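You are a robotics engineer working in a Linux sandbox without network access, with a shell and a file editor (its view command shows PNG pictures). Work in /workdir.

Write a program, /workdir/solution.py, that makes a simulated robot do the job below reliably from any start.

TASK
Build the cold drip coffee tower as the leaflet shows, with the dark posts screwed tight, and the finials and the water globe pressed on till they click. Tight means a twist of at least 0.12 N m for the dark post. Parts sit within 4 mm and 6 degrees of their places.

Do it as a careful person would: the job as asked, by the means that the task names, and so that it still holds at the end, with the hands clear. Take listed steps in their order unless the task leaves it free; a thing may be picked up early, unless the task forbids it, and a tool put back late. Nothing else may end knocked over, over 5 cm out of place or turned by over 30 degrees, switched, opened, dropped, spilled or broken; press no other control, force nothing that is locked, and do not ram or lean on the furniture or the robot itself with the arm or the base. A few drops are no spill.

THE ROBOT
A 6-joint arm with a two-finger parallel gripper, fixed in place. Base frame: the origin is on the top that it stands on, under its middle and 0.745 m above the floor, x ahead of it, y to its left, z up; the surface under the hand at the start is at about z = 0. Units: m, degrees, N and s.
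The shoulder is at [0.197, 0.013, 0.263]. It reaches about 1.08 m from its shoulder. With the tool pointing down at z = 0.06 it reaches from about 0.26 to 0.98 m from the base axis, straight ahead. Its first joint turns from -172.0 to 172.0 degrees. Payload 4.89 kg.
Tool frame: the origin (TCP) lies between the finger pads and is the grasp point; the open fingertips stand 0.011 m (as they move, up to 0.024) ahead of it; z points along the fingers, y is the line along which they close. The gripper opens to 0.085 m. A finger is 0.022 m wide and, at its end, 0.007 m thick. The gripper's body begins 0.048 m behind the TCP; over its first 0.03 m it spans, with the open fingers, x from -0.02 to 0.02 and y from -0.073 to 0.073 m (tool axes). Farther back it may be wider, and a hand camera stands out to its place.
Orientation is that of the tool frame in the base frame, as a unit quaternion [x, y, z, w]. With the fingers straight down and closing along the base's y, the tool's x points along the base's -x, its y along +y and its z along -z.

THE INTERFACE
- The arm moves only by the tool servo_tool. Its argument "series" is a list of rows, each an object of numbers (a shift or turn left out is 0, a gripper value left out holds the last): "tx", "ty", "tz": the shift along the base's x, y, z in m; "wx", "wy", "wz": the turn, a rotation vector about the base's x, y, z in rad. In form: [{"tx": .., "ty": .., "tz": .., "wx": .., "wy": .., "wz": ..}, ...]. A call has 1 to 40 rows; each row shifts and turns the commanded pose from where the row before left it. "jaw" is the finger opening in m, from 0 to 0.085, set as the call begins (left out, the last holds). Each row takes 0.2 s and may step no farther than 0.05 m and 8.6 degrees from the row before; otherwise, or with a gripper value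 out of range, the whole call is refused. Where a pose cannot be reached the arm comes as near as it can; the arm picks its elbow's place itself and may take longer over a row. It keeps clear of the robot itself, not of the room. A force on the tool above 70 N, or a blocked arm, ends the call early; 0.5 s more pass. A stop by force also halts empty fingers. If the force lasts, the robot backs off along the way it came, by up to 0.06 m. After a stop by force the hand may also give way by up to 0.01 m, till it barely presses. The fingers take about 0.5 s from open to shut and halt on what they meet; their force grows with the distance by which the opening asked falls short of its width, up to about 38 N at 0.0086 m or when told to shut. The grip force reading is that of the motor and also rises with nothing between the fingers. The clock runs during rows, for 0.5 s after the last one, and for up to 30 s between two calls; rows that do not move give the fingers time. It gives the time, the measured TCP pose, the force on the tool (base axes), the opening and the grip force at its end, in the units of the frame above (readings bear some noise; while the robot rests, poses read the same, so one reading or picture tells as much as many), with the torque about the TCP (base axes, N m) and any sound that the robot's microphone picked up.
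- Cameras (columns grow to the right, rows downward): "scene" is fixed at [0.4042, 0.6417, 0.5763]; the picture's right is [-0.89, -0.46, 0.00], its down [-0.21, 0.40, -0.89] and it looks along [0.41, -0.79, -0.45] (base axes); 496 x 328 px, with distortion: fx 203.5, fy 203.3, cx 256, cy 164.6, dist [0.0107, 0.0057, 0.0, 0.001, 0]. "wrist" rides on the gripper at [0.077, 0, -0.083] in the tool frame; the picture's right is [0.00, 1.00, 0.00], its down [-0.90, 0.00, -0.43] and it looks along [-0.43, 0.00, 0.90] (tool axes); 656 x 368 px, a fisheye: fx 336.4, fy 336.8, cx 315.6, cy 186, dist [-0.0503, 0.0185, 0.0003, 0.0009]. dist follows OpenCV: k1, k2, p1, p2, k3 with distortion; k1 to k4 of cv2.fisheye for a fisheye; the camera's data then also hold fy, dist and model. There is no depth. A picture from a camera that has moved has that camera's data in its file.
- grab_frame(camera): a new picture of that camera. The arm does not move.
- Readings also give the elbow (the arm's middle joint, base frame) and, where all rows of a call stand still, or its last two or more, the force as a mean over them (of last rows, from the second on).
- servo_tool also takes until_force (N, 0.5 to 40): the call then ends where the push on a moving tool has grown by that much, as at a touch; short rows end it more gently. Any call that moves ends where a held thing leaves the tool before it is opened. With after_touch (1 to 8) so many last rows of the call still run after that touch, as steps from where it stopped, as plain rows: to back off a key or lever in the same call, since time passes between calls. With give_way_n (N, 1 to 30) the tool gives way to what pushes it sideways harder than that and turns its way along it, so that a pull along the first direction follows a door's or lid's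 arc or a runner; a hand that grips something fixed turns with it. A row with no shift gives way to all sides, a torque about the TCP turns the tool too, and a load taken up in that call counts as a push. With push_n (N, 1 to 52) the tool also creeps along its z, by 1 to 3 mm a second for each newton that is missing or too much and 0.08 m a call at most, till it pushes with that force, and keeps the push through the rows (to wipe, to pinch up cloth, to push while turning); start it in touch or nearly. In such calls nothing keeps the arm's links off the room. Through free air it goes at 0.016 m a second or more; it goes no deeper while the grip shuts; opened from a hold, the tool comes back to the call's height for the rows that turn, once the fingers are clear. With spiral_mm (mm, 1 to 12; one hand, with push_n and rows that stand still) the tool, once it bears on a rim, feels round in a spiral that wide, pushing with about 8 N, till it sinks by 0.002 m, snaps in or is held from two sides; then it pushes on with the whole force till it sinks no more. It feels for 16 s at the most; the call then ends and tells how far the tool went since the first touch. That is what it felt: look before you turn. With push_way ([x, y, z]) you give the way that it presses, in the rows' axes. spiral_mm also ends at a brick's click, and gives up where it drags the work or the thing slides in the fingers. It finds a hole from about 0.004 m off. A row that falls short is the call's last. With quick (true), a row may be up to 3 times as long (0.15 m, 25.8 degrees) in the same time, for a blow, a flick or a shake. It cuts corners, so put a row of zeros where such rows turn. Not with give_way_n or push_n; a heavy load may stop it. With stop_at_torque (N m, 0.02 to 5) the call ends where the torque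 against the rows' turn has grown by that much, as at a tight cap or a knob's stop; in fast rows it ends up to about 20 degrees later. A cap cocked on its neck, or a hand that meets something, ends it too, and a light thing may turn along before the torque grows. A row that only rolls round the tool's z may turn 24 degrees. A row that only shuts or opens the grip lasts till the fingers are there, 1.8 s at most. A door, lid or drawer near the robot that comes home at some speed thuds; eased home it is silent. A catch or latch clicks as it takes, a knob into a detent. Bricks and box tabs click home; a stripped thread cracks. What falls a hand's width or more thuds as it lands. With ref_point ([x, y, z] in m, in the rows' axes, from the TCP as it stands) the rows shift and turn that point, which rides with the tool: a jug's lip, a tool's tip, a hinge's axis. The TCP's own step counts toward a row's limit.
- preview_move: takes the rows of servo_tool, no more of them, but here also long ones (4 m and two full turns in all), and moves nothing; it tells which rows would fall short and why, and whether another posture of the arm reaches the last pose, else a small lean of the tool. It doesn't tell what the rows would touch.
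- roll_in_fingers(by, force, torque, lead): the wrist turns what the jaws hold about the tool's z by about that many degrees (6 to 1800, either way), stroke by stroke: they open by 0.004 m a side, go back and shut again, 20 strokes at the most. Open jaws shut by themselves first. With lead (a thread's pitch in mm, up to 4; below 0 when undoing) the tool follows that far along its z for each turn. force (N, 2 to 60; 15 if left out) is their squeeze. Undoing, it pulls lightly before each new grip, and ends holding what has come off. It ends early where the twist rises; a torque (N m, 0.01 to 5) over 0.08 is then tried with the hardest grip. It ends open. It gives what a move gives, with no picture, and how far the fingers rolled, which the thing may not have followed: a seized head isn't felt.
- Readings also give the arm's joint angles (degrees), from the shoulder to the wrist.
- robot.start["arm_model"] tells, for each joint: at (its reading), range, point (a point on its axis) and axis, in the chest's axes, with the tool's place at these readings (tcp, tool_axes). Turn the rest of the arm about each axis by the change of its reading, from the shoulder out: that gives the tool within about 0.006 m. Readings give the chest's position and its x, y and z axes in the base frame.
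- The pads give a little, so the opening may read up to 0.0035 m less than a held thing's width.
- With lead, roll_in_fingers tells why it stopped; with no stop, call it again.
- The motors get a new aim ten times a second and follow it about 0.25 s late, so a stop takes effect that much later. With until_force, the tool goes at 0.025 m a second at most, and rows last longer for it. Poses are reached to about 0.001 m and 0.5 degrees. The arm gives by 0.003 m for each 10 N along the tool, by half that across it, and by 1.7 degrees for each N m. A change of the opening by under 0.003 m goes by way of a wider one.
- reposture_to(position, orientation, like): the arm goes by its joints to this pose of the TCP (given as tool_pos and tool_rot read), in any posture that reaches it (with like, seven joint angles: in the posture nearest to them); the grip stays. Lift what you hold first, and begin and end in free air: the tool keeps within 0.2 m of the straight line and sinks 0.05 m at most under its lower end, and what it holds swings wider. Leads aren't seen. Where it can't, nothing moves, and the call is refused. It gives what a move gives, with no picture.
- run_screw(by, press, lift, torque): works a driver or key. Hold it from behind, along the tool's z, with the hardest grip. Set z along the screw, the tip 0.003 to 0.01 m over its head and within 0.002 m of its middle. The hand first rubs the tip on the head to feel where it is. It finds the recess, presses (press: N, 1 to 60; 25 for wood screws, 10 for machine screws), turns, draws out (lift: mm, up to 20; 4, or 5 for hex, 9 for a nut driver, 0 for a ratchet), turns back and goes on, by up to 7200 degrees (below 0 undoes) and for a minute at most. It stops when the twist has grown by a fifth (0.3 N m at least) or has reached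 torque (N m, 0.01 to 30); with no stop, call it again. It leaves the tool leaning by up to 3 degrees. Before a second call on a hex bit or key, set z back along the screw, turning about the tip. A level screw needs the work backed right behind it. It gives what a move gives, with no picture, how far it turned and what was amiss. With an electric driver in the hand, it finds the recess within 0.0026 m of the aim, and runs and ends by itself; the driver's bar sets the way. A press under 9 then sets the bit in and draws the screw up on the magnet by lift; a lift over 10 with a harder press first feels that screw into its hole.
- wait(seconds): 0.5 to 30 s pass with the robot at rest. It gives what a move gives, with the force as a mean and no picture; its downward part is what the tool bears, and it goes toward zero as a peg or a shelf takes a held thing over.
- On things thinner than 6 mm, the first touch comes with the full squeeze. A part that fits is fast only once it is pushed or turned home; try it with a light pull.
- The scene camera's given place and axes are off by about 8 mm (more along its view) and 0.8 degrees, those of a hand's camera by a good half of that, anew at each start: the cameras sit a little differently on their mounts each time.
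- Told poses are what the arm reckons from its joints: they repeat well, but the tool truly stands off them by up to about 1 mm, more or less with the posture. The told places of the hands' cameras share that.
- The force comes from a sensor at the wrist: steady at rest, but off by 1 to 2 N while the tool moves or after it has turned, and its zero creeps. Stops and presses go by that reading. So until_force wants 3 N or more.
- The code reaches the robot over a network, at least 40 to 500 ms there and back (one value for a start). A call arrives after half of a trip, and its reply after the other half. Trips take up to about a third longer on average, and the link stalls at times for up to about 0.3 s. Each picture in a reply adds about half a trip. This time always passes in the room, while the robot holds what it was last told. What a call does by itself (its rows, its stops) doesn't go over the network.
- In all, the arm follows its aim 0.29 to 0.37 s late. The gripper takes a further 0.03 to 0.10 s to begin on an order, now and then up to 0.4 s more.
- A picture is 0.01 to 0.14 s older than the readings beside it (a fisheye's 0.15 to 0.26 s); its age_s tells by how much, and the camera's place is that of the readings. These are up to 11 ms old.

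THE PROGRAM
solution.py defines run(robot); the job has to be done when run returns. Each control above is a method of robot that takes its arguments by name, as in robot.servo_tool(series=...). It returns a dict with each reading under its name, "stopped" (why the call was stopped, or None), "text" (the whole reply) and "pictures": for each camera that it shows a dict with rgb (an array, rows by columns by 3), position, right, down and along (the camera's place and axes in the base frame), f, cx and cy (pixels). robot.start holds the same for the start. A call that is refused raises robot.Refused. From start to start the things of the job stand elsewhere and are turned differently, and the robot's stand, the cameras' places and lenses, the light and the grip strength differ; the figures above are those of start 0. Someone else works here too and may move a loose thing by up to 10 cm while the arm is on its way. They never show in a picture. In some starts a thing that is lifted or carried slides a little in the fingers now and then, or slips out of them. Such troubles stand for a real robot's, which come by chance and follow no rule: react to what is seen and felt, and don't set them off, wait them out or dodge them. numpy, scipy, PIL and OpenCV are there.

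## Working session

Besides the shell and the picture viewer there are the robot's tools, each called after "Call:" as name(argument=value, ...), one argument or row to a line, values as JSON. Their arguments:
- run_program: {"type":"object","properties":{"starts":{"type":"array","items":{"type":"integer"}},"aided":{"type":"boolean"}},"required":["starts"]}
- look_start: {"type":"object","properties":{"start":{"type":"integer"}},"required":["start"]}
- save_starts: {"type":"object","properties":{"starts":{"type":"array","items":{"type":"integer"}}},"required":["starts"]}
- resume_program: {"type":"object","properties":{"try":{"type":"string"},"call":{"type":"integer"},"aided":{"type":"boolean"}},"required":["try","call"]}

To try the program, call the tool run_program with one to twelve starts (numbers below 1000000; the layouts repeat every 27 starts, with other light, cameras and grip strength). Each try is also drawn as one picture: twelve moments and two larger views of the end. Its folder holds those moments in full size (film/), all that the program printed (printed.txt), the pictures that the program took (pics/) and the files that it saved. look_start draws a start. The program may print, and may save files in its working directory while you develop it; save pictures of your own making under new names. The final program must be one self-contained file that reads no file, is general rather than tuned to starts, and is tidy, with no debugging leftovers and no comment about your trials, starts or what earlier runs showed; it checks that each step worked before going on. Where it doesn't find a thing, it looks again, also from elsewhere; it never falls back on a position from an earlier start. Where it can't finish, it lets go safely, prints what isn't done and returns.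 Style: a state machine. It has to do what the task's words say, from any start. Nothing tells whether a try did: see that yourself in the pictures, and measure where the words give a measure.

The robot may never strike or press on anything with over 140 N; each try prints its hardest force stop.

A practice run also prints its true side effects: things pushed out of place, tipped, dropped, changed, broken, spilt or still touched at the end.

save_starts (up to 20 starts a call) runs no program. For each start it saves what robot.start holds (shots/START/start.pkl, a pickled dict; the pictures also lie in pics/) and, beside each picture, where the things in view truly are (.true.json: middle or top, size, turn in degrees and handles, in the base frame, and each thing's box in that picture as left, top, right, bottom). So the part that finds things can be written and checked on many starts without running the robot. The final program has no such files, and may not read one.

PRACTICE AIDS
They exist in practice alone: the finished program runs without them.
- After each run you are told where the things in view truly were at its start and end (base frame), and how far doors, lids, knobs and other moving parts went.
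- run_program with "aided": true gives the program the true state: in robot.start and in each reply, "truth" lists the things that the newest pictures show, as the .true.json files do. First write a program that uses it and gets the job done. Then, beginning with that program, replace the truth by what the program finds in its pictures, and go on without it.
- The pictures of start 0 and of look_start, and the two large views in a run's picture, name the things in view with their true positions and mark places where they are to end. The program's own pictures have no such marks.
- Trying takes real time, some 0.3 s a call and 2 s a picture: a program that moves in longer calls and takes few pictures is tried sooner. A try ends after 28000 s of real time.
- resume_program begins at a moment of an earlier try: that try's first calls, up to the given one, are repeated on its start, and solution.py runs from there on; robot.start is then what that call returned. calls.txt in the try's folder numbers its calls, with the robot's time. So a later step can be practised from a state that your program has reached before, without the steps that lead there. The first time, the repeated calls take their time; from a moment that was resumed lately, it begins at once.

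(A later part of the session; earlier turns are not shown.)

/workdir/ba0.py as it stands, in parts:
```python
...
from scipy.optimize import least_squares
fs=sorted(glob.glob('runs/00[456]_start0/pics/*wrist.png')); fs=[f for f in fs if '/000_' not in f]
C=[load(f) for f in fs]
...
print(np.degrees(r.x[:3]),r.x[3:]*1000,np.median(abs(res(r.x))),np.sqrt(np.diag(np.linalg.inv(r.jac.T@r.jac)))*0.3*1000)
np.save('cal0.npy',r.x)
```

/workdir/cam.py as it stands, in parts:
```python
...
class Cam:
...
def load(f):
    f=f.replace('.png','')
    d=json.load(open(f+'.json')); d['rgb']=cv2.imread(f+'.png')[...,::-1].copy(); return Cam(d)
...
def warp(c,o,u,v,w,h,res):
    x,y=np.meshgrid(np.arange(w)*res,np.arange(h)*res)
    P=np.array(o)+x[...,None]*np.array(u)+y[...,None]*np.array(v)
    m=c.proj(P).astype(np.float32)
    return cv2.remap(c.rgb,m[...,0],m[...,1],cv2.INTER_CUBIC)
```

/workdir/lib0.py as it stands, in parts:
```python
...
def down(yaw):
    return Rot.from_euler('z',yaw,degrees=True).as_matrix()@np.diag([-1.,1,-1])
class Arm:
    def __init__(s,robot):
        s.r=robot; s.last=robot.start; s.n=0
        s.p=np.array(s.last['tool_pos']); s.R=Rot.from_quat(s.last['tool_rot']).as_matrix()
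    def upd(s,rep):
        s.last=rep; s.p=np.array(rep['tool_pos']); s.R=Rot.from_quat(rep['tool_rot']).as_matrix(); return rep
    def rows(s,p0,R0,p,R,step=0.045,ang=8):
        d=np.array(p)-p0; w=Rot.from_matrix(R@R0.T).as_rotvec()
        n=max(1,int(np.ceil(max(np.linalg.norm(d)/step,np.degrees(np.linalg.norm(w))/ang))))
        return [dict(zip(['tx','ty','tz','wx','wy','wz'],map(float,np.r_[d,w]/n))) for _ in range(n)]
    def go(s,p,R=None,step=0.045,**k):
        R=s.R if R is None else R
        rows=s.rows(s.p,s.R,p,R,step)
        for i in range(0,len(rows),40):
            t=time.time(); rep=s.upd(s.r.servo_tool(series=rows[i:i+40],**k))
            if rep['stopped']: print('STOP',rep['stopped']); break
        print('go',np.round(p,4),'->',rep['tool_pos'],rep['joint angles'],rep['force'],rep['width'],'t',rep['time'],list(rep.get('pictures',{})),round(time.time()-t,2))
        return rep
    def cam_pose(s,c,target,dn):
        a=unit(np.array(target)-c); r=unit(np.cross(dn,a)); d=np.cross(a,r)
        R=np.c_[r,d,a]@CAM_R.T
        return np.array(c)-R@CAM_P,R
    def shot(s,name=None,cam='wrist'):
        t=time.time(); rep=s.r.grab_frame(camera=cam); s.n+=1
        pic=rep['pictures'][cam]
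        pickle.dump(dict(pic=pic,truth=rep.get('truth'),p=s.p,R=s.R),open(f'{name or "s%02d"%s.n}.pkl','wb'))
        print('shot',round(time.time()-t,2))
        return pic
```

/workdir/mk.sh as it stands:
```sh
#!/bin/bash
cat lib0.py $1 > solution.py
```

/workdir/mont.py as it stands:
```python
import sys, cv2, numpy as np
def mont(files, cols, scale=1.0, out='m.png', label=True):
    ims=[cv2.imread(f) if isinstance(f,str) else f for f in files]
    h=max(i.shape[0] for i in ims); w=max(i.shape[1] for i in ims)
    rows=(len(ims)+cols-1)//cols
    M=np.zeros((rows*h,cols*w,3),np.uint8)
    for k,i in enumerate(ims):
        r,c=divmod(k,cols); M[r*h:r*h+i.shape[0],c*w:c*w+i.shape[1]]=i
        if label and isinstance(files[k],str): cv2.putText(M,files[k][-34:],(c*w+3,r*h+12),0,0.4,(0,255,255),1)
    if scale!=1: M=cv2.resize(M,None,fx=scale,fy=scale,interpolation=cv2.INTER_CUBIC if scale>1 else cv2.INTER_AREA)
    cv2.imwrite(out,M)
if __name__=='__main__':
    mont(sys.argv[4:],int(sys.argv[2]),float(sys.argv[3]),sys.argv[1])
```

```bash
cd /workdir; cat > e1.py <<'E'
def run(robot):
    a=Arm(robot)
    Z=dict(tx=0.0)
    def pr(t,rep): a.upd(rep); print(t,rep['time'],rep['tool_pos'],rep['tool_rot'],rep['force'],rep['wrist_torque'],rep['width'],rep['finger_force'])
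    rep=a.go(a.p+[0,0,0.12])
    a.go([0.6,-0.1,0.4],down(0))
    for i in range(3): pr('wait',robot.wait(seconds=0.5))
    for k in range(3):
        pr('mv',robot.servo_tool(series=[dict(tx=0.04)]*3))
        pr('mv',robot.servo_tool(series=[dict(tx=-0.04)]*3))
    for i in range(2): pr('wait',robot.wait(seconds=0.5))
    for k in range(2):
        pr('mvz',robot.servo_tool(series=[dict(tx=0.04)]*3+[Z]*2))
        pr('mvz',robot.servo_tool(series=[dict(tx=-0.04)]*3+[Z]*2))
    for k in range(5): pr('small',robot.servo_tool(series=[dict(tx=0.0003)]))
    pr('wait',robot.wait(seconds=0.5))
    r=robot.grab_frame(camera='wrist'); print(r['text'], r.keys(), {k:v for k,v in r['pictures']['wrist'].items() if k!='rgb'})
    r=robot.preview_move(series=[dict(tx=0.45,ty=-0.25,tz=-0.38)]); print(r)
    r=robot.preview_move(series=[dict(tx=0.1)]); print(r)
    for j in [0.06,0.04,0.02,0.0]:
        pr('jaw',robot.servo_tool(series=[Z]*3,jaw=j)); a.shot()
    pr('jaw',robot.servo_tool(series=[Z]*3,jaw=0.085))
    t=time.time()
    r=robot.servo_tool(series=[dict(wz=-0.4)]*4); pr('roll',r); print(time.time()-t)
    r=robot.servo_tool(series=[dict(tx=-0.1,wz=0.4)]*2,quick=True); pr('quick',r)
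    pr('wait',robot.wait(seconds=0.5))
    print(dir(robot))
E
./mk.sh e1.py
```

```text
(no output)
```

Call:
run_program(
  starts=[0],
)

```text
start 0: the program ran to its end; ended at 42 s after 38 calls; force stops 0; side effects: none; picture: runs/007_start0/film.png
truly, at the start (base frame, m): tower base middle [0.637, -0.17, 0.018], turned 131.0 degrees; pale post middle [0.784, -0.477, 0.082], turned 132.0 degrees; pale post middle [0.744, -0.433, 0.082], turned 132.0 degrees; pale post middle [0.704, -0.388, 0.082], turned 132.0 degrees; coffee carafe middle [0.469, -0.109, 0.041], turned 132.0 degrees; wide ring plate middle [0.853, -0.229, 0.005], turned -147.0 degrees; grounds glass middle [0.482, 0.256, 0.035], turned 124.0 degrees; ceramic filter middle [0.606, 0.015, 0.025], turned -88.0 degrees; drip dish middle [0.505, 0.025, 0.009], turned 139.0 degrees; valve plate middle [1.033, -0.357, 0.005], turned 57.0 degrees; drip valve middle [0.9, -0.423, 0.026], turned -46.0 degrees; globe lid middle [0.481, 0.133, 0.016], turned 115.0 degrees; dark post middle [0.829, -0.437, 0.079], turned 132.0 degrees; brass finial middle [0.61, 0.096, 0.013], turned 144.0 degrees; dark post middle [0.788, -0.393, 0.079], turned 132.0 degrees; brass finial middle [0.704, 0.063, 0.013], turned -138.0 degrees
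truly, at the end (base frame, m): tower base middle [0.637, -0.17, 0.018], turned 131.0 degrees; pale post middle [0.784, -0.477, 0.082], turned 132.0 degrees; pale post middle [0.744, -0.433, 0.082], turned 132.0 degrees; pale post middle [0.704, -0.388, 0.082], turned 132.0 degrees; coffee carafe middle [0.469, -0.109, 0.041], turned 132.0 degrees; wide ring plate middle [0.853, -0.229, 0.005], turned -147.0 degrees; grounds glass middle [0.482, 0.256, 0.035], turned 124.0 degrees; ceramic filter middle [0.606, 0.015, 0.025], turned -88.0 degrees; drip dish middle [0.505, 0.025, 0.009], turned 139.0 degrees; valve plate middle [1.033, -0.357, 0.005], turned 57.0 degrees; drip valve middle [0.9, -0.423, 0.026], turned -46.0 degrees; globe lid middle [0.481, 0.133, 0.016], turned 115.0 degrees; dark post middle [0.829, -0.437, 0.079], turned 132.0 degrees; brass finial middle [0.61, 0.096, 0.013], turned 144.0 degrees; dark post middle [0.788, -0.393, 0.079], turned 132.0 degrees; brass finial middle [0.704, 0.063, 0.013], turned -138.0 degrees
.0] [-0.7, 0.6, 0.2] [-0.07, -0.11, 0.0] 0.0851 0.0
small 27.9 [0.6009, -0.0997, 0.3996] [0.0, 1.0, 0.0, 0.0] [-0.7, 0.5, 0.0] [-0.05, -0.11, -0.01] 0.0851 0.0
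wait 28.9 [0.6009, -0.0997, 0.3996] [0.0, 1.0, 0.0, 0.0] [-0.6, 0.4, 0.1] [-0.04, -0.11, -0.01] 0.0851 0.0
taken dict_keys(['stopped', 'text', 'taken', 'pictures']) {'position': array([ 0.5232, -0.0994,  0.4817]), 'right': array([-8.e-04,  1.e+00,  6.e-04]), 'down': array([9.019e-01, 4.000e-04, 4.319e-01]), 'along': array([ 4.319e-01,  8.000e-04, -9.019e-01]), 'f': 336.4, 'cx': 315.6, 'cy': 186.0, 'fy': 336.8, 'dist': array([-0.0503,  0.0185,  0.0003,  0.0009]), 'model': 'fisheye', 'age_s': 0.18}
{'stopped': None, 'text': 'would fall short: row 1 (row 1: joint 3 at its end (1 is at the shoulder); short by 0.162 m and 0.0 degrees; no clear posture reaches the last pose from here)', 'would fall short': 'row 1 (row 1: joint 3 at its end (1 is at the shoulder); short by 0.162 m and 0.0 degrees; no clear posture reaches the last pose from here)', 'pictures': {}}
{'stopped': None, 'text': 'every row is in reach', 'every row is in reach': '', 'pictures': {}}
jaw 30.6 [0.6015, -0.1008, 0.3995] [0.0, 1.0, 0.0, 0.0] [-0.9, 0.6, 0.1] [-0.07, -0.14, -0.01] 0.0599 0.1
shot 2.01
jaw 32.1 [0.6015, -0.1007, 0.3996] [0.0, 1.0, 0.0, 0.0] [-0.6, 0.7, 0.0] [-0.09, -0.09, -0.01] 0.04 0.0
shot 1.89
jaw 33.6 [0.6014, -0.1007, 0.3995] [0.0, 1.0, 0.0, 0.0] [-0.1, 0.5, 0.2] [-0.07, -0.02, -0.01] 0.02 0.0
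shot 1.76
jaw 35.2 [0.6015, -0.1007, 0.3996] [0.0, 1.0, 0.0, 0.0] [-0.3, 0.8, 0.3] [-0.11, -0.05, -0.01] 0.0 29.2
shot 1.89
jaw 37.1 [0.6015, -0.1008, 0.3996] [0.0, 1.0, 0.0, 0.0] [-0.2, 1.0, 0.3] [-0.13, -0.04, 0.0] 0.0851 0.1
roll 38.6 [0.6015, -0.1008, 0.3996] [0.719, 0.695, -0.001, 0.0] [-2.1, 4.7, 1.0] [-0.58, -0.35, 0.0] 0.0851 0.0
0.7754263877868652
quick 40.6 [0.4019, -0.1004, 0.4001] [0.39, 0.921, 0.004, 0.0] [-0.9, 2.3, 0.5] [-0.28, -0.15, -0.02] 0.0851 0.1
wait 41.6 [0.4019, -0.1005, 0.4001] [0.39, 0.921, 0.004, 0.0] [-0.7, 2.4, 0.3] [-0.3, -0.13, -0.02] 0.0851 0.0
['Refused', '__class__', '__delattr__', '__dict__', '__dir__', '__doc__', '__eq__', '__firstlineno__', '__format__', '__ge__', '__getattr__', '__getattribute__', '__getstate__', '__gt__', '__hash__', '__init__', '__init_subclass__', '__le__', '__lt__', '__module__', '__ne__', '__new__', '__reduce__', '__reduce_ex__', '__repr__', '__setattr__', '__sizeof__', '__static_attributes__', '__str__', '__subclasshook__', '__weakref__', '_answer', '_n', 'start']
```

```bash
cd /workdir; head -40 runs/007_start0/printed.txt
```

```text
go [ 0.2292 -0.3684  0.3918] -> [0.2295, -0.3686, 0.3926] [-84.6, -14.7, 0.0, 110.5, 96.0, 90.0, -84.6] [-0.5, 0.6, 0.1] 0.0851 t 1.2 [] 0.68
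go [ 0.6 -0.1  0.4] -> [0.6, -0.1001, 0.3998] [-24.6, 5.8, 0.0, 90.6, 96.4, 90.1, -24.6] [-0.7, 0.3, -0.1] 0.0851 t 4.2 [] 1.36
wait 5.3 [0.5999, -0.1, 0.4] [0.0, 1.0, 0.0, 0.0] [-0.7, 0.2, 0.5] [-0.05, -0.13, -0.01] 0.0851 0.0
wait 6.3 [0.5999, -0.1, 0.3999] [0.0, 1.0, 0.0, 0.0] [-0.8, 0.0, 0.5] [-0.02, -0.14, -0.01] 0.0851 0.0
wait 7.4 [0.5999, -0.1, 0.3999] [0.0, 1.0, 0.0, 0.0] [-0.3, 0.2, 0.5] [-0.05, -0.06, -0.01] 0.0851 0.1
mv 8.7 [0.7202, -0.0998, 0.4] [0.0, 1.0, 0.0, -0.002] [-0.7, 0.6, 0.2] [-0.09, -0.11, 0.0] 0.0851 0.0
mv 9.9 [0.5993, -0.1, 0.3994] [0.0, 1.0, 0.0, 0.003] [0.7, 0.1, 0.0] [-0.02, 0.11, -0.01] 0.0851 0.0
mv 11.2 [0.7202, -0.1, 0.3992] [0.0, 1.0, 0.0, -0.002] [0.6, 0.8, 0.1] [-0.13, 0.06, -0.02] 0.0851 0.0
mv 12.4 [0.5996, -0.1001, 0.399] [0.0, 1.0, 0.0, 0.002] [-0.4, 0.4, 0.2] [-0.05, -0.05, -0.01] 0.0851 0.1
mv 13.7 [0.7197, -0.0995, 0.3995] [0.0, 1.0, 0.0, -0.002] [0.1, -0.3, 0.6] [0.03, 0.0, -0.03] 0.0851 0.0
mv 14.9 [0.5998, -0.1, 0.3994] [0.0, 1.0, 0.0, 0.003] [0.1, 0.2, 0.4] [-0.04, 0.0, -0.01] 0.0851 0.0
wait 16.0 [0.5998, -0.1, 0.3994] [0.0, 1.0, 0.0, 0.0] [-0.3, 0.1, 0.0] [0.0, -0.05, -0.01] 0.0851 0.1
wait 17.0 [0.5998, -0.1, 0.3993] [0.0, 1.0, 0.0, 0.0] [-0.2, 0.4, -0.3] [-0.05, -0.04, -0.01] 0.0851 0.0
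mvz 18.7 [0.7199, -0.0997, 0.3996] [0.0, 1.0, 0.0, 0.0] [-1.0, 0.9, -0.4] [-0.14, -0.15, -0.02] 0.0851 0.0
mvz 20.3 [0.5996, -0.1002, 0.3997] [0.0, 1.0, 0.0, 0.001] [0.1, 0.0, 0.2] [0.0, 0.01, -0.02] 0.0851 0.0
mvz 22.0 [0.7202, -0.1002, 0.3998] [0.0, 1.0, 0.0, 0.0] [-1.6, -0.5, 0.4] [0.07, -0.23, -0.02] 0.0851 0.1
mvz 23.6 [0.6, -0.1, 0.3997] [0.0, 1.0, 0.0, 0.001] [0.3, 0.2, 0.0] [-0.03, 0.03, -0.01] 0.0851 0.0
small 24.4 [0.6, -0.1, 0.3997] [0.0, 1.0, 0.0, 0.0] [0.1, 0.3, -0.1] [-0.04, 0.0, -0.02] 0.0851 0.0
small 25.3 [0.6, -0.1, 0.3997] [0.0, 1.0, 0.0, 0.0] [0.0, 0.6, -0.4] [-0.07, -0.01, -0.02] 0.0851 0.0
small 26.1 [0.6009, -0.0997, 0.3996] [0.0, 1.0, 0.0, 0.0] [-0.4, 0.6, 0.0] [-0.08, -0.07, -0.01] 0.0851 0.2
small 27.0 [0.6009, -0.0997, 0.3996] [0.0, 1.0, 0.0, 0.0] [-0.7, 0.6, 0.2] [-0.07, -0.11, 0.0] 0.0851 0.0
small 27.9 [0.6009, -0.0997, 0.3996] [0.0, 1.0, 0.0, 0.0] [-0.7, 0.5, 0.0] [-0.05, -0.11, -0.01] 0.0851 0.0
wait 28.9 [0.6009, -0.0997, 0.3996] [0.0, 1.0, 0.0, 0.0] [-0.6, 0.4, 0.1] [-0.04, -0.11, -0.01] 0.0851 0.0
taken dict_keys(['stopped', 'text', 'taken', 'pictures']) {'position': array([ 0.5232, -0.0994,  0.4817]), 'right': array([-8.e-04,  1.e+00,  6.e-04]), 'down': array([9.019e-01, 4.000e-04, 4.319e-01]), 'along': array([ 4.319e-01,  8.000e-04, -9.019e-01]), 'f': 336.4, 'cx': 315.6, 'cy': 186.0, 'fy': 336.8, 'dist': array([-0.0503,  0.0185,  0.0003,  0.0009]), 'model': 'fisheye', 'age_s': 0.18}
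{'stopped': None, 'text': 'would fall short: row 1 (row 1: joint 3 at its end (1 is at the shoulder); short by 0.162 m and 0.0 degrees; no clear posture reaches the last pose from here)', 'would fall short': 'row 1 (row 1: joint 3 at its end (1 is at the shoulder); short by 0.162 m and 0.0 degrees; no clear posture reaches the last pose from here)', 'pictures': {}}
{'stopped': None, 'text': 'every row is in reach', 'every row is in reach': '', 'pictures': {}}
jaw 30.6 [0.6015, -0.1008, 0.3995] [0.0, 1.0, 0.0, 0.0] [-0.9, 0.6, 0.1] [-0.07, -0.14, -0.01] 0.0599 0.1
shot 2.01
jaw 32.1 [0.6015, -0.1007, 0.3996] [0.0, 1.0, 0.0, 0.0] [-0.6, 0.7, 0.0] [-0.09, -0.09, -0.01] 0.04 0.0
shot 1.89
jaw 33.6 [0.6014, -0.1007, 0.3995] [0.0, 1.0, 0.0, 0.0] [-0.1, 0.5, 0.2] [-0.07, -0.02, -0.01] 0.02 0.0
shot 1.76
jaw 35.2 [0.6015, -0.1007, 0.3996] [0.0, 1.0, 0.0, 0.0] [-0.3, 0.8, 0.3] [-0.11, -0.05, -0.01] 0.0 29.2
shot 1.89
jaw 37.1 [0.6015, -0.1008, 0.3996] [0.0, 1.0, 0.0, 0.0] [-0.2, 1.0, 0.3] [-0.13, -0.04, 0.0] 0.0851 0.1
roll 38.6 [0.6015, -0.1008, 0.3996] [0.719, 0.695, -0.001, 0.0] [-2.1, 4.7, 1.0] [-0.58, -0.35, 0.0] 0.0851 0.0
0.7754263877868652
quick 40.6 [0.4019, -0.1004, 0.4001] [0.39, 0.921, 0.004, 0.0] [-0.9, 2.3, 0.5] [-0.28, -0.15, -0.02] 0.0851 0.1
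wait 41.6 [0.4019, -0.1005, 0.4001] [0.39, 0.921, 0.004, 0.0] [-0.7, 2.4, 0.3] [-0.3, -0.13, -0.02] 0.0851 0.0
['Refused', '__class__', '__delattr__', '__dict__', '__dir__', '__doc__', '__eq__', '__firstlineno__', '__format__', '__ge__', '__getattr__', '__getattribute__', '__getstate__', '__gt__', '__hash__', '__init__', '__init_subclass__', '__le__', '__lt__', '__module__', '__ne__', '__new__', '__reduce__', '__reduce_ex__', '__repr__', '__setattr__', '__sizeof__', '__static_attributes__', '__str__', '__subclasshook__', '__weakref__', '_answer', '_n', 'start']
```

```bash
cd /workdir
python3 - <<'E'
import re
s=open('lib0.py').read()
s=s.replace("t=time.time(); rep=s.r.grab_frame","s.upd(s.r.wait(seconds=0.5)); t=time.time(); rep=s.r.grab_frame").replace("        print('shot',round(time.time()-t,2))\n","")
s=s.replace("        print('go',","        if s.verbose: print('go',").replace("class Arm:","class Arm:\n    verbose=False")
open('lib0.py','w').write(s)
E
cat > e1.py <<'E'
def run(robot):
    a=Arm(robot)
    rep=a.go(a.p+[0,0,0.12])
    def view(L,az,el,d,name):
        L=np.array(L); h=np.array([np.cos(np.radians(az)),np.sin(np.radians(az)),0])
        c=L+d*(-h*np.cos(np.radians(el))+np.array([0,0,np.sin(np.radians(el))]))
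        p,R=a.cam_pose(c,L,h*np.sin(np.radians(el))+np.array([0,0,np.cos(np.radians(el))]))
        a.go([a.p[0],a.p[1],0.26]); a.go([p[0],p[1],0.26],R); a.go(p,R); a.shot(name)
    a.go([0.5,0.0,0.4],down(0))
    B=[0.637,-0.17,0.03]
    for az in [0,90,0,-60,-120,-180]:
        view(B,az,65,0.22,'base%d'%az)
    view(B,-135,50,0.3,'base_l'); view(B,-100,35,0.18,'base_s')
    view([0.375,0.037,0.035],-100,22,0.19,'globe2')
    view([0.375,0.037,0.035],0,60,0.19,'globe1')
    view([0.469,-0.109,0.04],-120,25,0.18,'carafe')
    view([0.469,-0.109,0.04],-30,65,0.19,'carafe1')
    view([0.482,0.256,0.035],-100,20,0.18,'glass')
    view([0.482,0.256,0.035],0,65,0.18,'glass1')
    view([0.481,0.133,0.016],-135,25,0.16,'lid')
    view([0.481,0.133,0.016],-30,65,0.16,'lid1')
    view([0.505,0.025,0.016],-30,65,0.16,'dish1')
    view([0.505,0.025,0.016],-120,30,0.16,'dish')
    view([0.59,0.0,0.025],-135,28,0.16,'filter')
    view([0.59,0.0,0.025],-30,65,0.17,'filter1')
    view([0.704,0.063,0.013],-135,28,0.14,'finial')
    view([0.704,0.063,0.013],-30,65,0.14,'finial1')
    view([0.853,-0.229,0.005],-30,65,0.17,'ring')
    view([0.853,-0.229,0.005],-110,55,0.17,'ring1')
    view([0.9,-0.423,0.026],-70,28,0.16,'valve')
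    view([0.9,-0.423,0.026],-30,55,0.16,'valve1')
    view([0.75,-0.38,0.10],-90,25,0.19,'posts')
    view([0.76,-0.40,0.12],-40,65,0.19,'posts1')
    view([0.76,-0.40,0.10],-135,30,0.19,'posts2')
E
./mk.sh e1.py
```

```text
(no output)
```

Call:
run_program(
  starts=[0],
  aided=true,
)

```text
start 0: the program ran to its end; ended at 201 s after 147 calls; force stops 0; side effects: none; picture: runs/008_start0/film.png
truly, at the start (base frame, m): tower base middle [0.637, -0.17, 0.018], turned 131.0 degrees; pale post middle [0.784, -0.477, 0.082], turned 132.0 degrees; pale post middle [0.744, -0.433, 0.082], turned 132.0 degrees; pale post middle [0.704, -0.388, 0.082], turned 132.0 degrees; coffee carafe middle [0.469, -0.109, 0.041], turned 132.0 degrees; wide ring plate middle [0.853, -0.229, 0.005], turned -147.0 degrees; grounds glass middle [0.482, 0.256, 0.035], turned 124.0 degrees; ceramic filter middle [0.606, 0.015, 0.025], turned -88.0 degrees; drip dish middle [0.505, 0.025, 0.009], turned 139.0 degrees; valve plate middle [1.033, -0.357, 0.005], turned 57.0 degrees; drip valve middle [0.9, -0.423, 0.026], turned -46.0 degrees; globe lid middle [0.481, 0.133, 0.016], turned 115.0 degrees; dark post middle [0.829, -0.437, 0.079], turned 132.0 degrees; brass finial middle [0.61, 0.096, 0.013], turned 144.0 degrees; dark post middle [0.788, -0.393, 0.079], turned 132.0 degrees; brass finial middle [0.704, 0.063, 0.013], turned -138.0 degrees
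truly, at the end (base frame, m): tower base middle [0.637, -0.17, 0.018], turned 131.0 degrees; pale post middle [0.784, -0.477, 0.082], turned 132.0 degrees; pale post middle [0.744, -0.433, 0.082], turned 132.0 degrees; pale post middle [0.704, -0.388, 0.082], turned 132.0 degrees; coffee carafe middle [0.469, -0.109, 0.041], turned 132.0 degrees; wide ring plate middle [0.853, -0.229, 0.005], turned -147.0 degrees; grounds glass middle [0.482, 0.256, 0.035], turned 124.0 degrees; ceramic filter middle [0.606, 0.015, 0.025], turned -88.0 degrees; drip dish middle [0.505, 0.025, 0.009], turned 139.0 degrees; valve plate middle [1.033, -0.357, 0.005], turned 57.0 degrees; drip valve middle [0.9, -0.423, 0.026], turned -46.0 degrees; globe lid middle [0.481, 0.133, 0.016], turned 115.0 degrees; dark post middle [0.829, -0.437, 0.079], turned 132.0 degrees; brass finial middle [0.61, 0.096, 0.013], turned 144.0 degrees; dark post middle [0.788, -0.393, 0.079], turned 132.0 degrees; brass finial middle [0.704, 0.063, 0.013], turned -138.0 degrees
```

```bash
cd /workdir; sed -i 's/00\[456\]_start0/008_start0/' ba0.py; python3 ba0.py; python3 -c "
import pickle
for n in ['globe1','glass1','posts1','finial1','ring','filter1']:
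    d=pickle.load(open(f'runs/008_start0/{n}.pkl','rb'))
    print(n,[(t['name'],t['centre'],t['size']) for t in d['truth'] if t['name'] not in ('pale post','dark post','tower base','coffee carafe','grounds glass','drip dish','globe lid')])
"
```

```text
2043
1.9965282332156729
[-0.39190037 -0.27776674  0.11045475] [ 5.39817338 -1.36859861 -5.51809733] 0.24010008288693294 [0.16756652 0.26211052 0.16070214 0.0910471  0.07930901 0.06988412]
globe1 [('wide ring plate', [0.853, -0.229, 0.005], [0.136, 0.122, 0.01]), ('ceramic filter', [0.606, 0.015, 0.025], [0.044, 0.044, 0.049]), ('valve plate', [1.033, -0.357, 0.005], [0.136, 0.122, 0.01]), ('drip valve', [0.9, -0.423, 0.026], [0.028, 0.028, 0.052]), ('brass finial', [0.61, 0.096, 0.013], [0.018, 0.018, 0.025]), ('brass finial', [0.704, 0.063, 0.013], [0.018, 0.018, 0.025])]
glass1 [('wide ring plate', [0.853, -0.229, 0.005], [0.136, 0.122, 0.01]), ('ceramic filter', [0.606, 0.015, 0.025], [0.044, 0.044, 0.049]), ('valve plate', [1.033, -0.357, 0.005], [0.136, 0.122, 0.01]), ('drip valve', [0.9, -0.423, 0.026], [0.028, 0.028, 0.052]), ('brass finial', [0.61, 0.096, 0.013], [0.018, 0.018, 0.025]), ('brass finial', [0.704, 0.063, 0.013], [0.018, 0.018, 0.025])]
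posts1 [('wide ring plate', [0.853, -0.229, 0.005], [0.136, 0.122, 0.01]), ('ceramic filter', [0.606, 0.015, 0.025], [0.044, 0.044, 0.049]), ('valve plate', [1.033, -0.357, 0.005], [0.136, 0.122, 0.01]), ('drip valve', [0.9, -0.423, 0.026], [0.028, 0.028, 0.052]), ('brass finial', [0.61, 0.096, 0.013], [0.018, 0.018, 0.025]), ('brass finial', [0.704, 0.063, 0.013], [0.018, 0.018, 0.025])]
finial1 [('wide ring plate', [0.853, -0.229, 0.005], [0.136, 0.122, 0.01]), ('ceramic filter', [0.606, 0.015, 0.025], [0.044, 0.044, 0.049]), ('valve plate', [1.033, -0.357, 0.005], [0.136, 0.122, 0.01]), ('drip valve', [0.9, -0.423, 0.026], [0.028, 0.028, 0.052]), ('brass finial', [0.61, 0.096, 0.013], [0.018, 0.018, 0.025]), ('brass finial', [0.704, 0.063, 0.013], [0.018, 0.018, 0.025])]
ring [('wide ring plate', [0.853, -0.229, 0.005], [0.136, 0.122, 0.01]), ('ceramic filter', [0.606, 0.015, 0.025], [0.044, 0.044, 0.049]), ('valve plate', [1.033, -0.357, 0.005], [0.136, 0.122, 0.01]), ('drip valve', [0.9, -0.423, 0.026], [0.028, 0.028, 0.052]), ('brass finial', [0.61, 0.096, 0.013], [0.018, 0.018, 0.025]), ('brass finial', [0.704, 0.063, 0.013], [0.018, 0.018, 0.025])]
filter1 [('wide ring plate', [0.853, -0.229, 0.005], [0.136, 0.122, 0.01]), ('ceramic filter', [0.606, 0.015, 0.025], [0.044, 0.044, 0.049]), ('valve plate', [1.033, -0.357, 0.005], [0.136, 0.122, 0.01]), ('drip valve', [0.9, -0.423, 0.026], [0.028, 0.028, 0.052]), ('brass finial', [0.61, 0.096, 0.013], [0.018, 0.018, 0.025]), ('brass finial', [0.704, 0.063, 0.013], [0.018, 0.018, 0.025])]
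```

```bash
cd /workdir; cat > prof.py <<'E'
from cam import *
from mont import mont
from scipy.spatial.transform import Rotation as Rot
x=np.load('cal0.npy')
def L(n,run='008_start0'):
    c=Cam(pickle.load(open(f'runs/{run}/{n}.pkl','rb'))['pic']); c.pos=c.pos+c.R@x[3:]; c.R=c.R@Rot.from_rotvec(x[:3]).as_matrix(); return c
def side(n,xy,w,z0,z1,k=6):
    c=L(n); d=np.r_[xy,0]-c.pos; d[2]=0; d/=np.linalg.norm(d); u=np.array([d[1],-d[0],0])
    im=warp(c,np.r_[xy,z1/1000]-u*w/1000,u,[0,0,-1],2*w*k,(z1-z0)*k,0.001/k)[...,::-1].copy()
    o=im.copy()
    for z in range(z0//5*5,z1+1,5):
        cv2.line(o,(0,(z1-z)*k),(2*w*k,(z1-z)*k),(255,0,0) if z%10==0 else (255,150,150),1)
        if z%10==0: cv2.putText(im,str(z),(0,(z1-z)*k),0,0.4,(0,255,255)); cv2.putText(o,str(z),(0,(z1-z)*k),0,0.4,(0,255,255))
    for r in range(-(w//5)*5,w+1,5): cv2.line(o,((r+w)*k,0),((r+w)*k,2000),(0,0,255) if r==0 else (255,0,0) if r%10==0 else (255,150,150),1)
    return cv2.addWeighted(im,0.75,o,0.25,0)
def top(n,xy,z,w,k=6):
    c=L(n)
    im=warp(c,np.r_[xy,z/1000]+np.array([-w,w,0])/1000,[1,0,0],[0,-1,0],2*w*k,2*w*k,0.001/k)[...,::-1].copy()
    o=im.copy()
    for r in range(-(w//5)*5,w+1,5):
        col=(0,0,255) if r==0 else (255,0,0) if r%10==0 else (255,150,150)
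        cv2.line(o,((r+w)*k,0),((r+w)*k,2000),col,1);cv2.line(o,(0,(r+w)*k),(2000,(r+w)*k),col,1)
    return cv2.addWeighted(im,0.75,o,0.25,0)
if __name__=='__main__':
    mont([side('globe2',[0.375,0.037],45,-10,100),side('carafe',[0.469,-0.109],45,-15,95),side('glass',[0.482,0.256],45,-15,95),
    side('lid',[0.481,0.133],34,-15,45,8),side('dish',[0.505,0.025],34,-20,40,8),side('filter',[0.606,0.015],30,-15,55,9)],3,1,'pics/m1.png')
E
python3 prof.py
```

```text
(no output)
```

View /workdir/pics/m1.png

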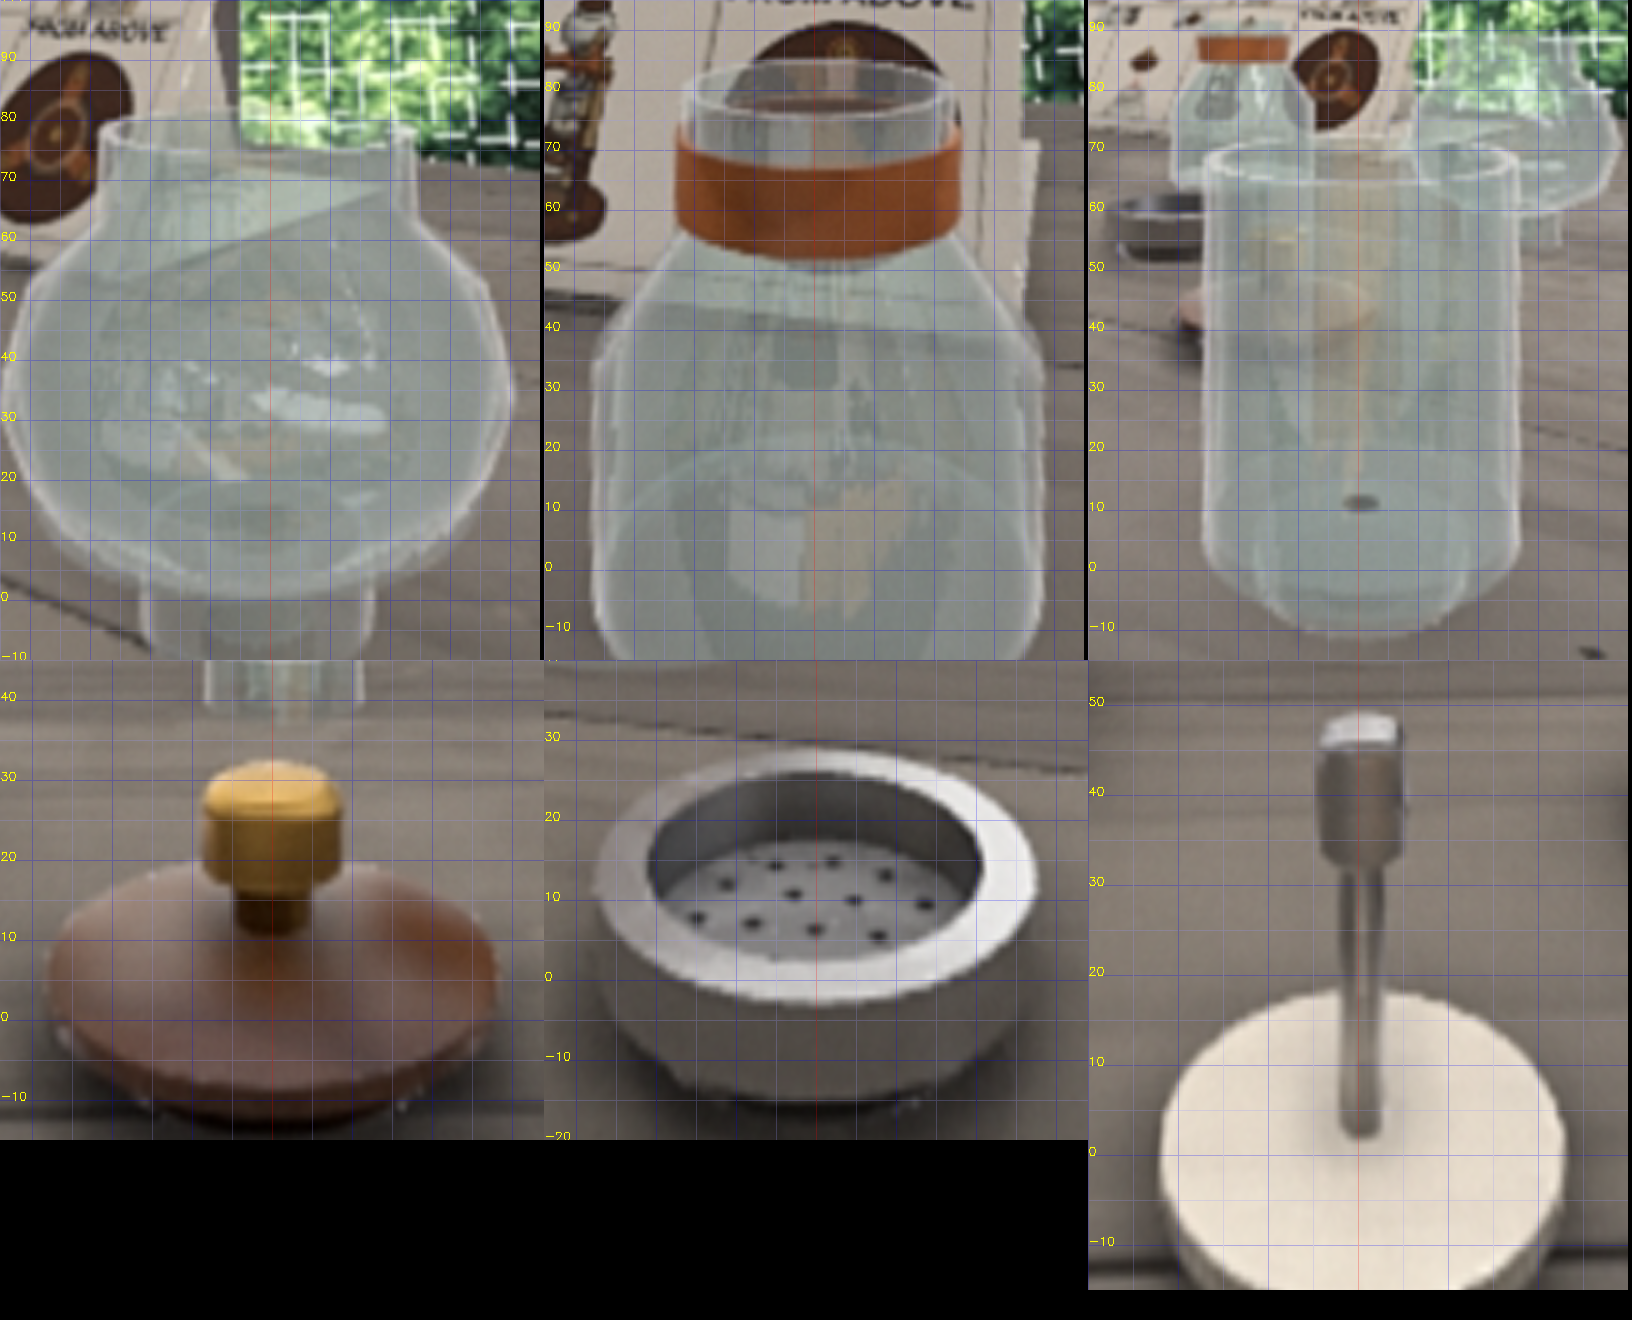

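```bash
cd /workdir
python3 -c "
from prof import *
mont([side('finial',[0.704,0.063],18,-8,32,12),side('valve',[0.9,-0.423],20,-5,58,10),side('posts2',[0.748,-0.348],20,10,145,6),side('posts',[0.704,-0.388],20,10,150,6)],4,1,'pics/m1.png')
mont([top('base0',[0.637,-0.17],24,92,5),top('ring',[0.853,-0.229],10,82,5)],2,1,'pics/m2.png')
"
```

```text
(no output)
```

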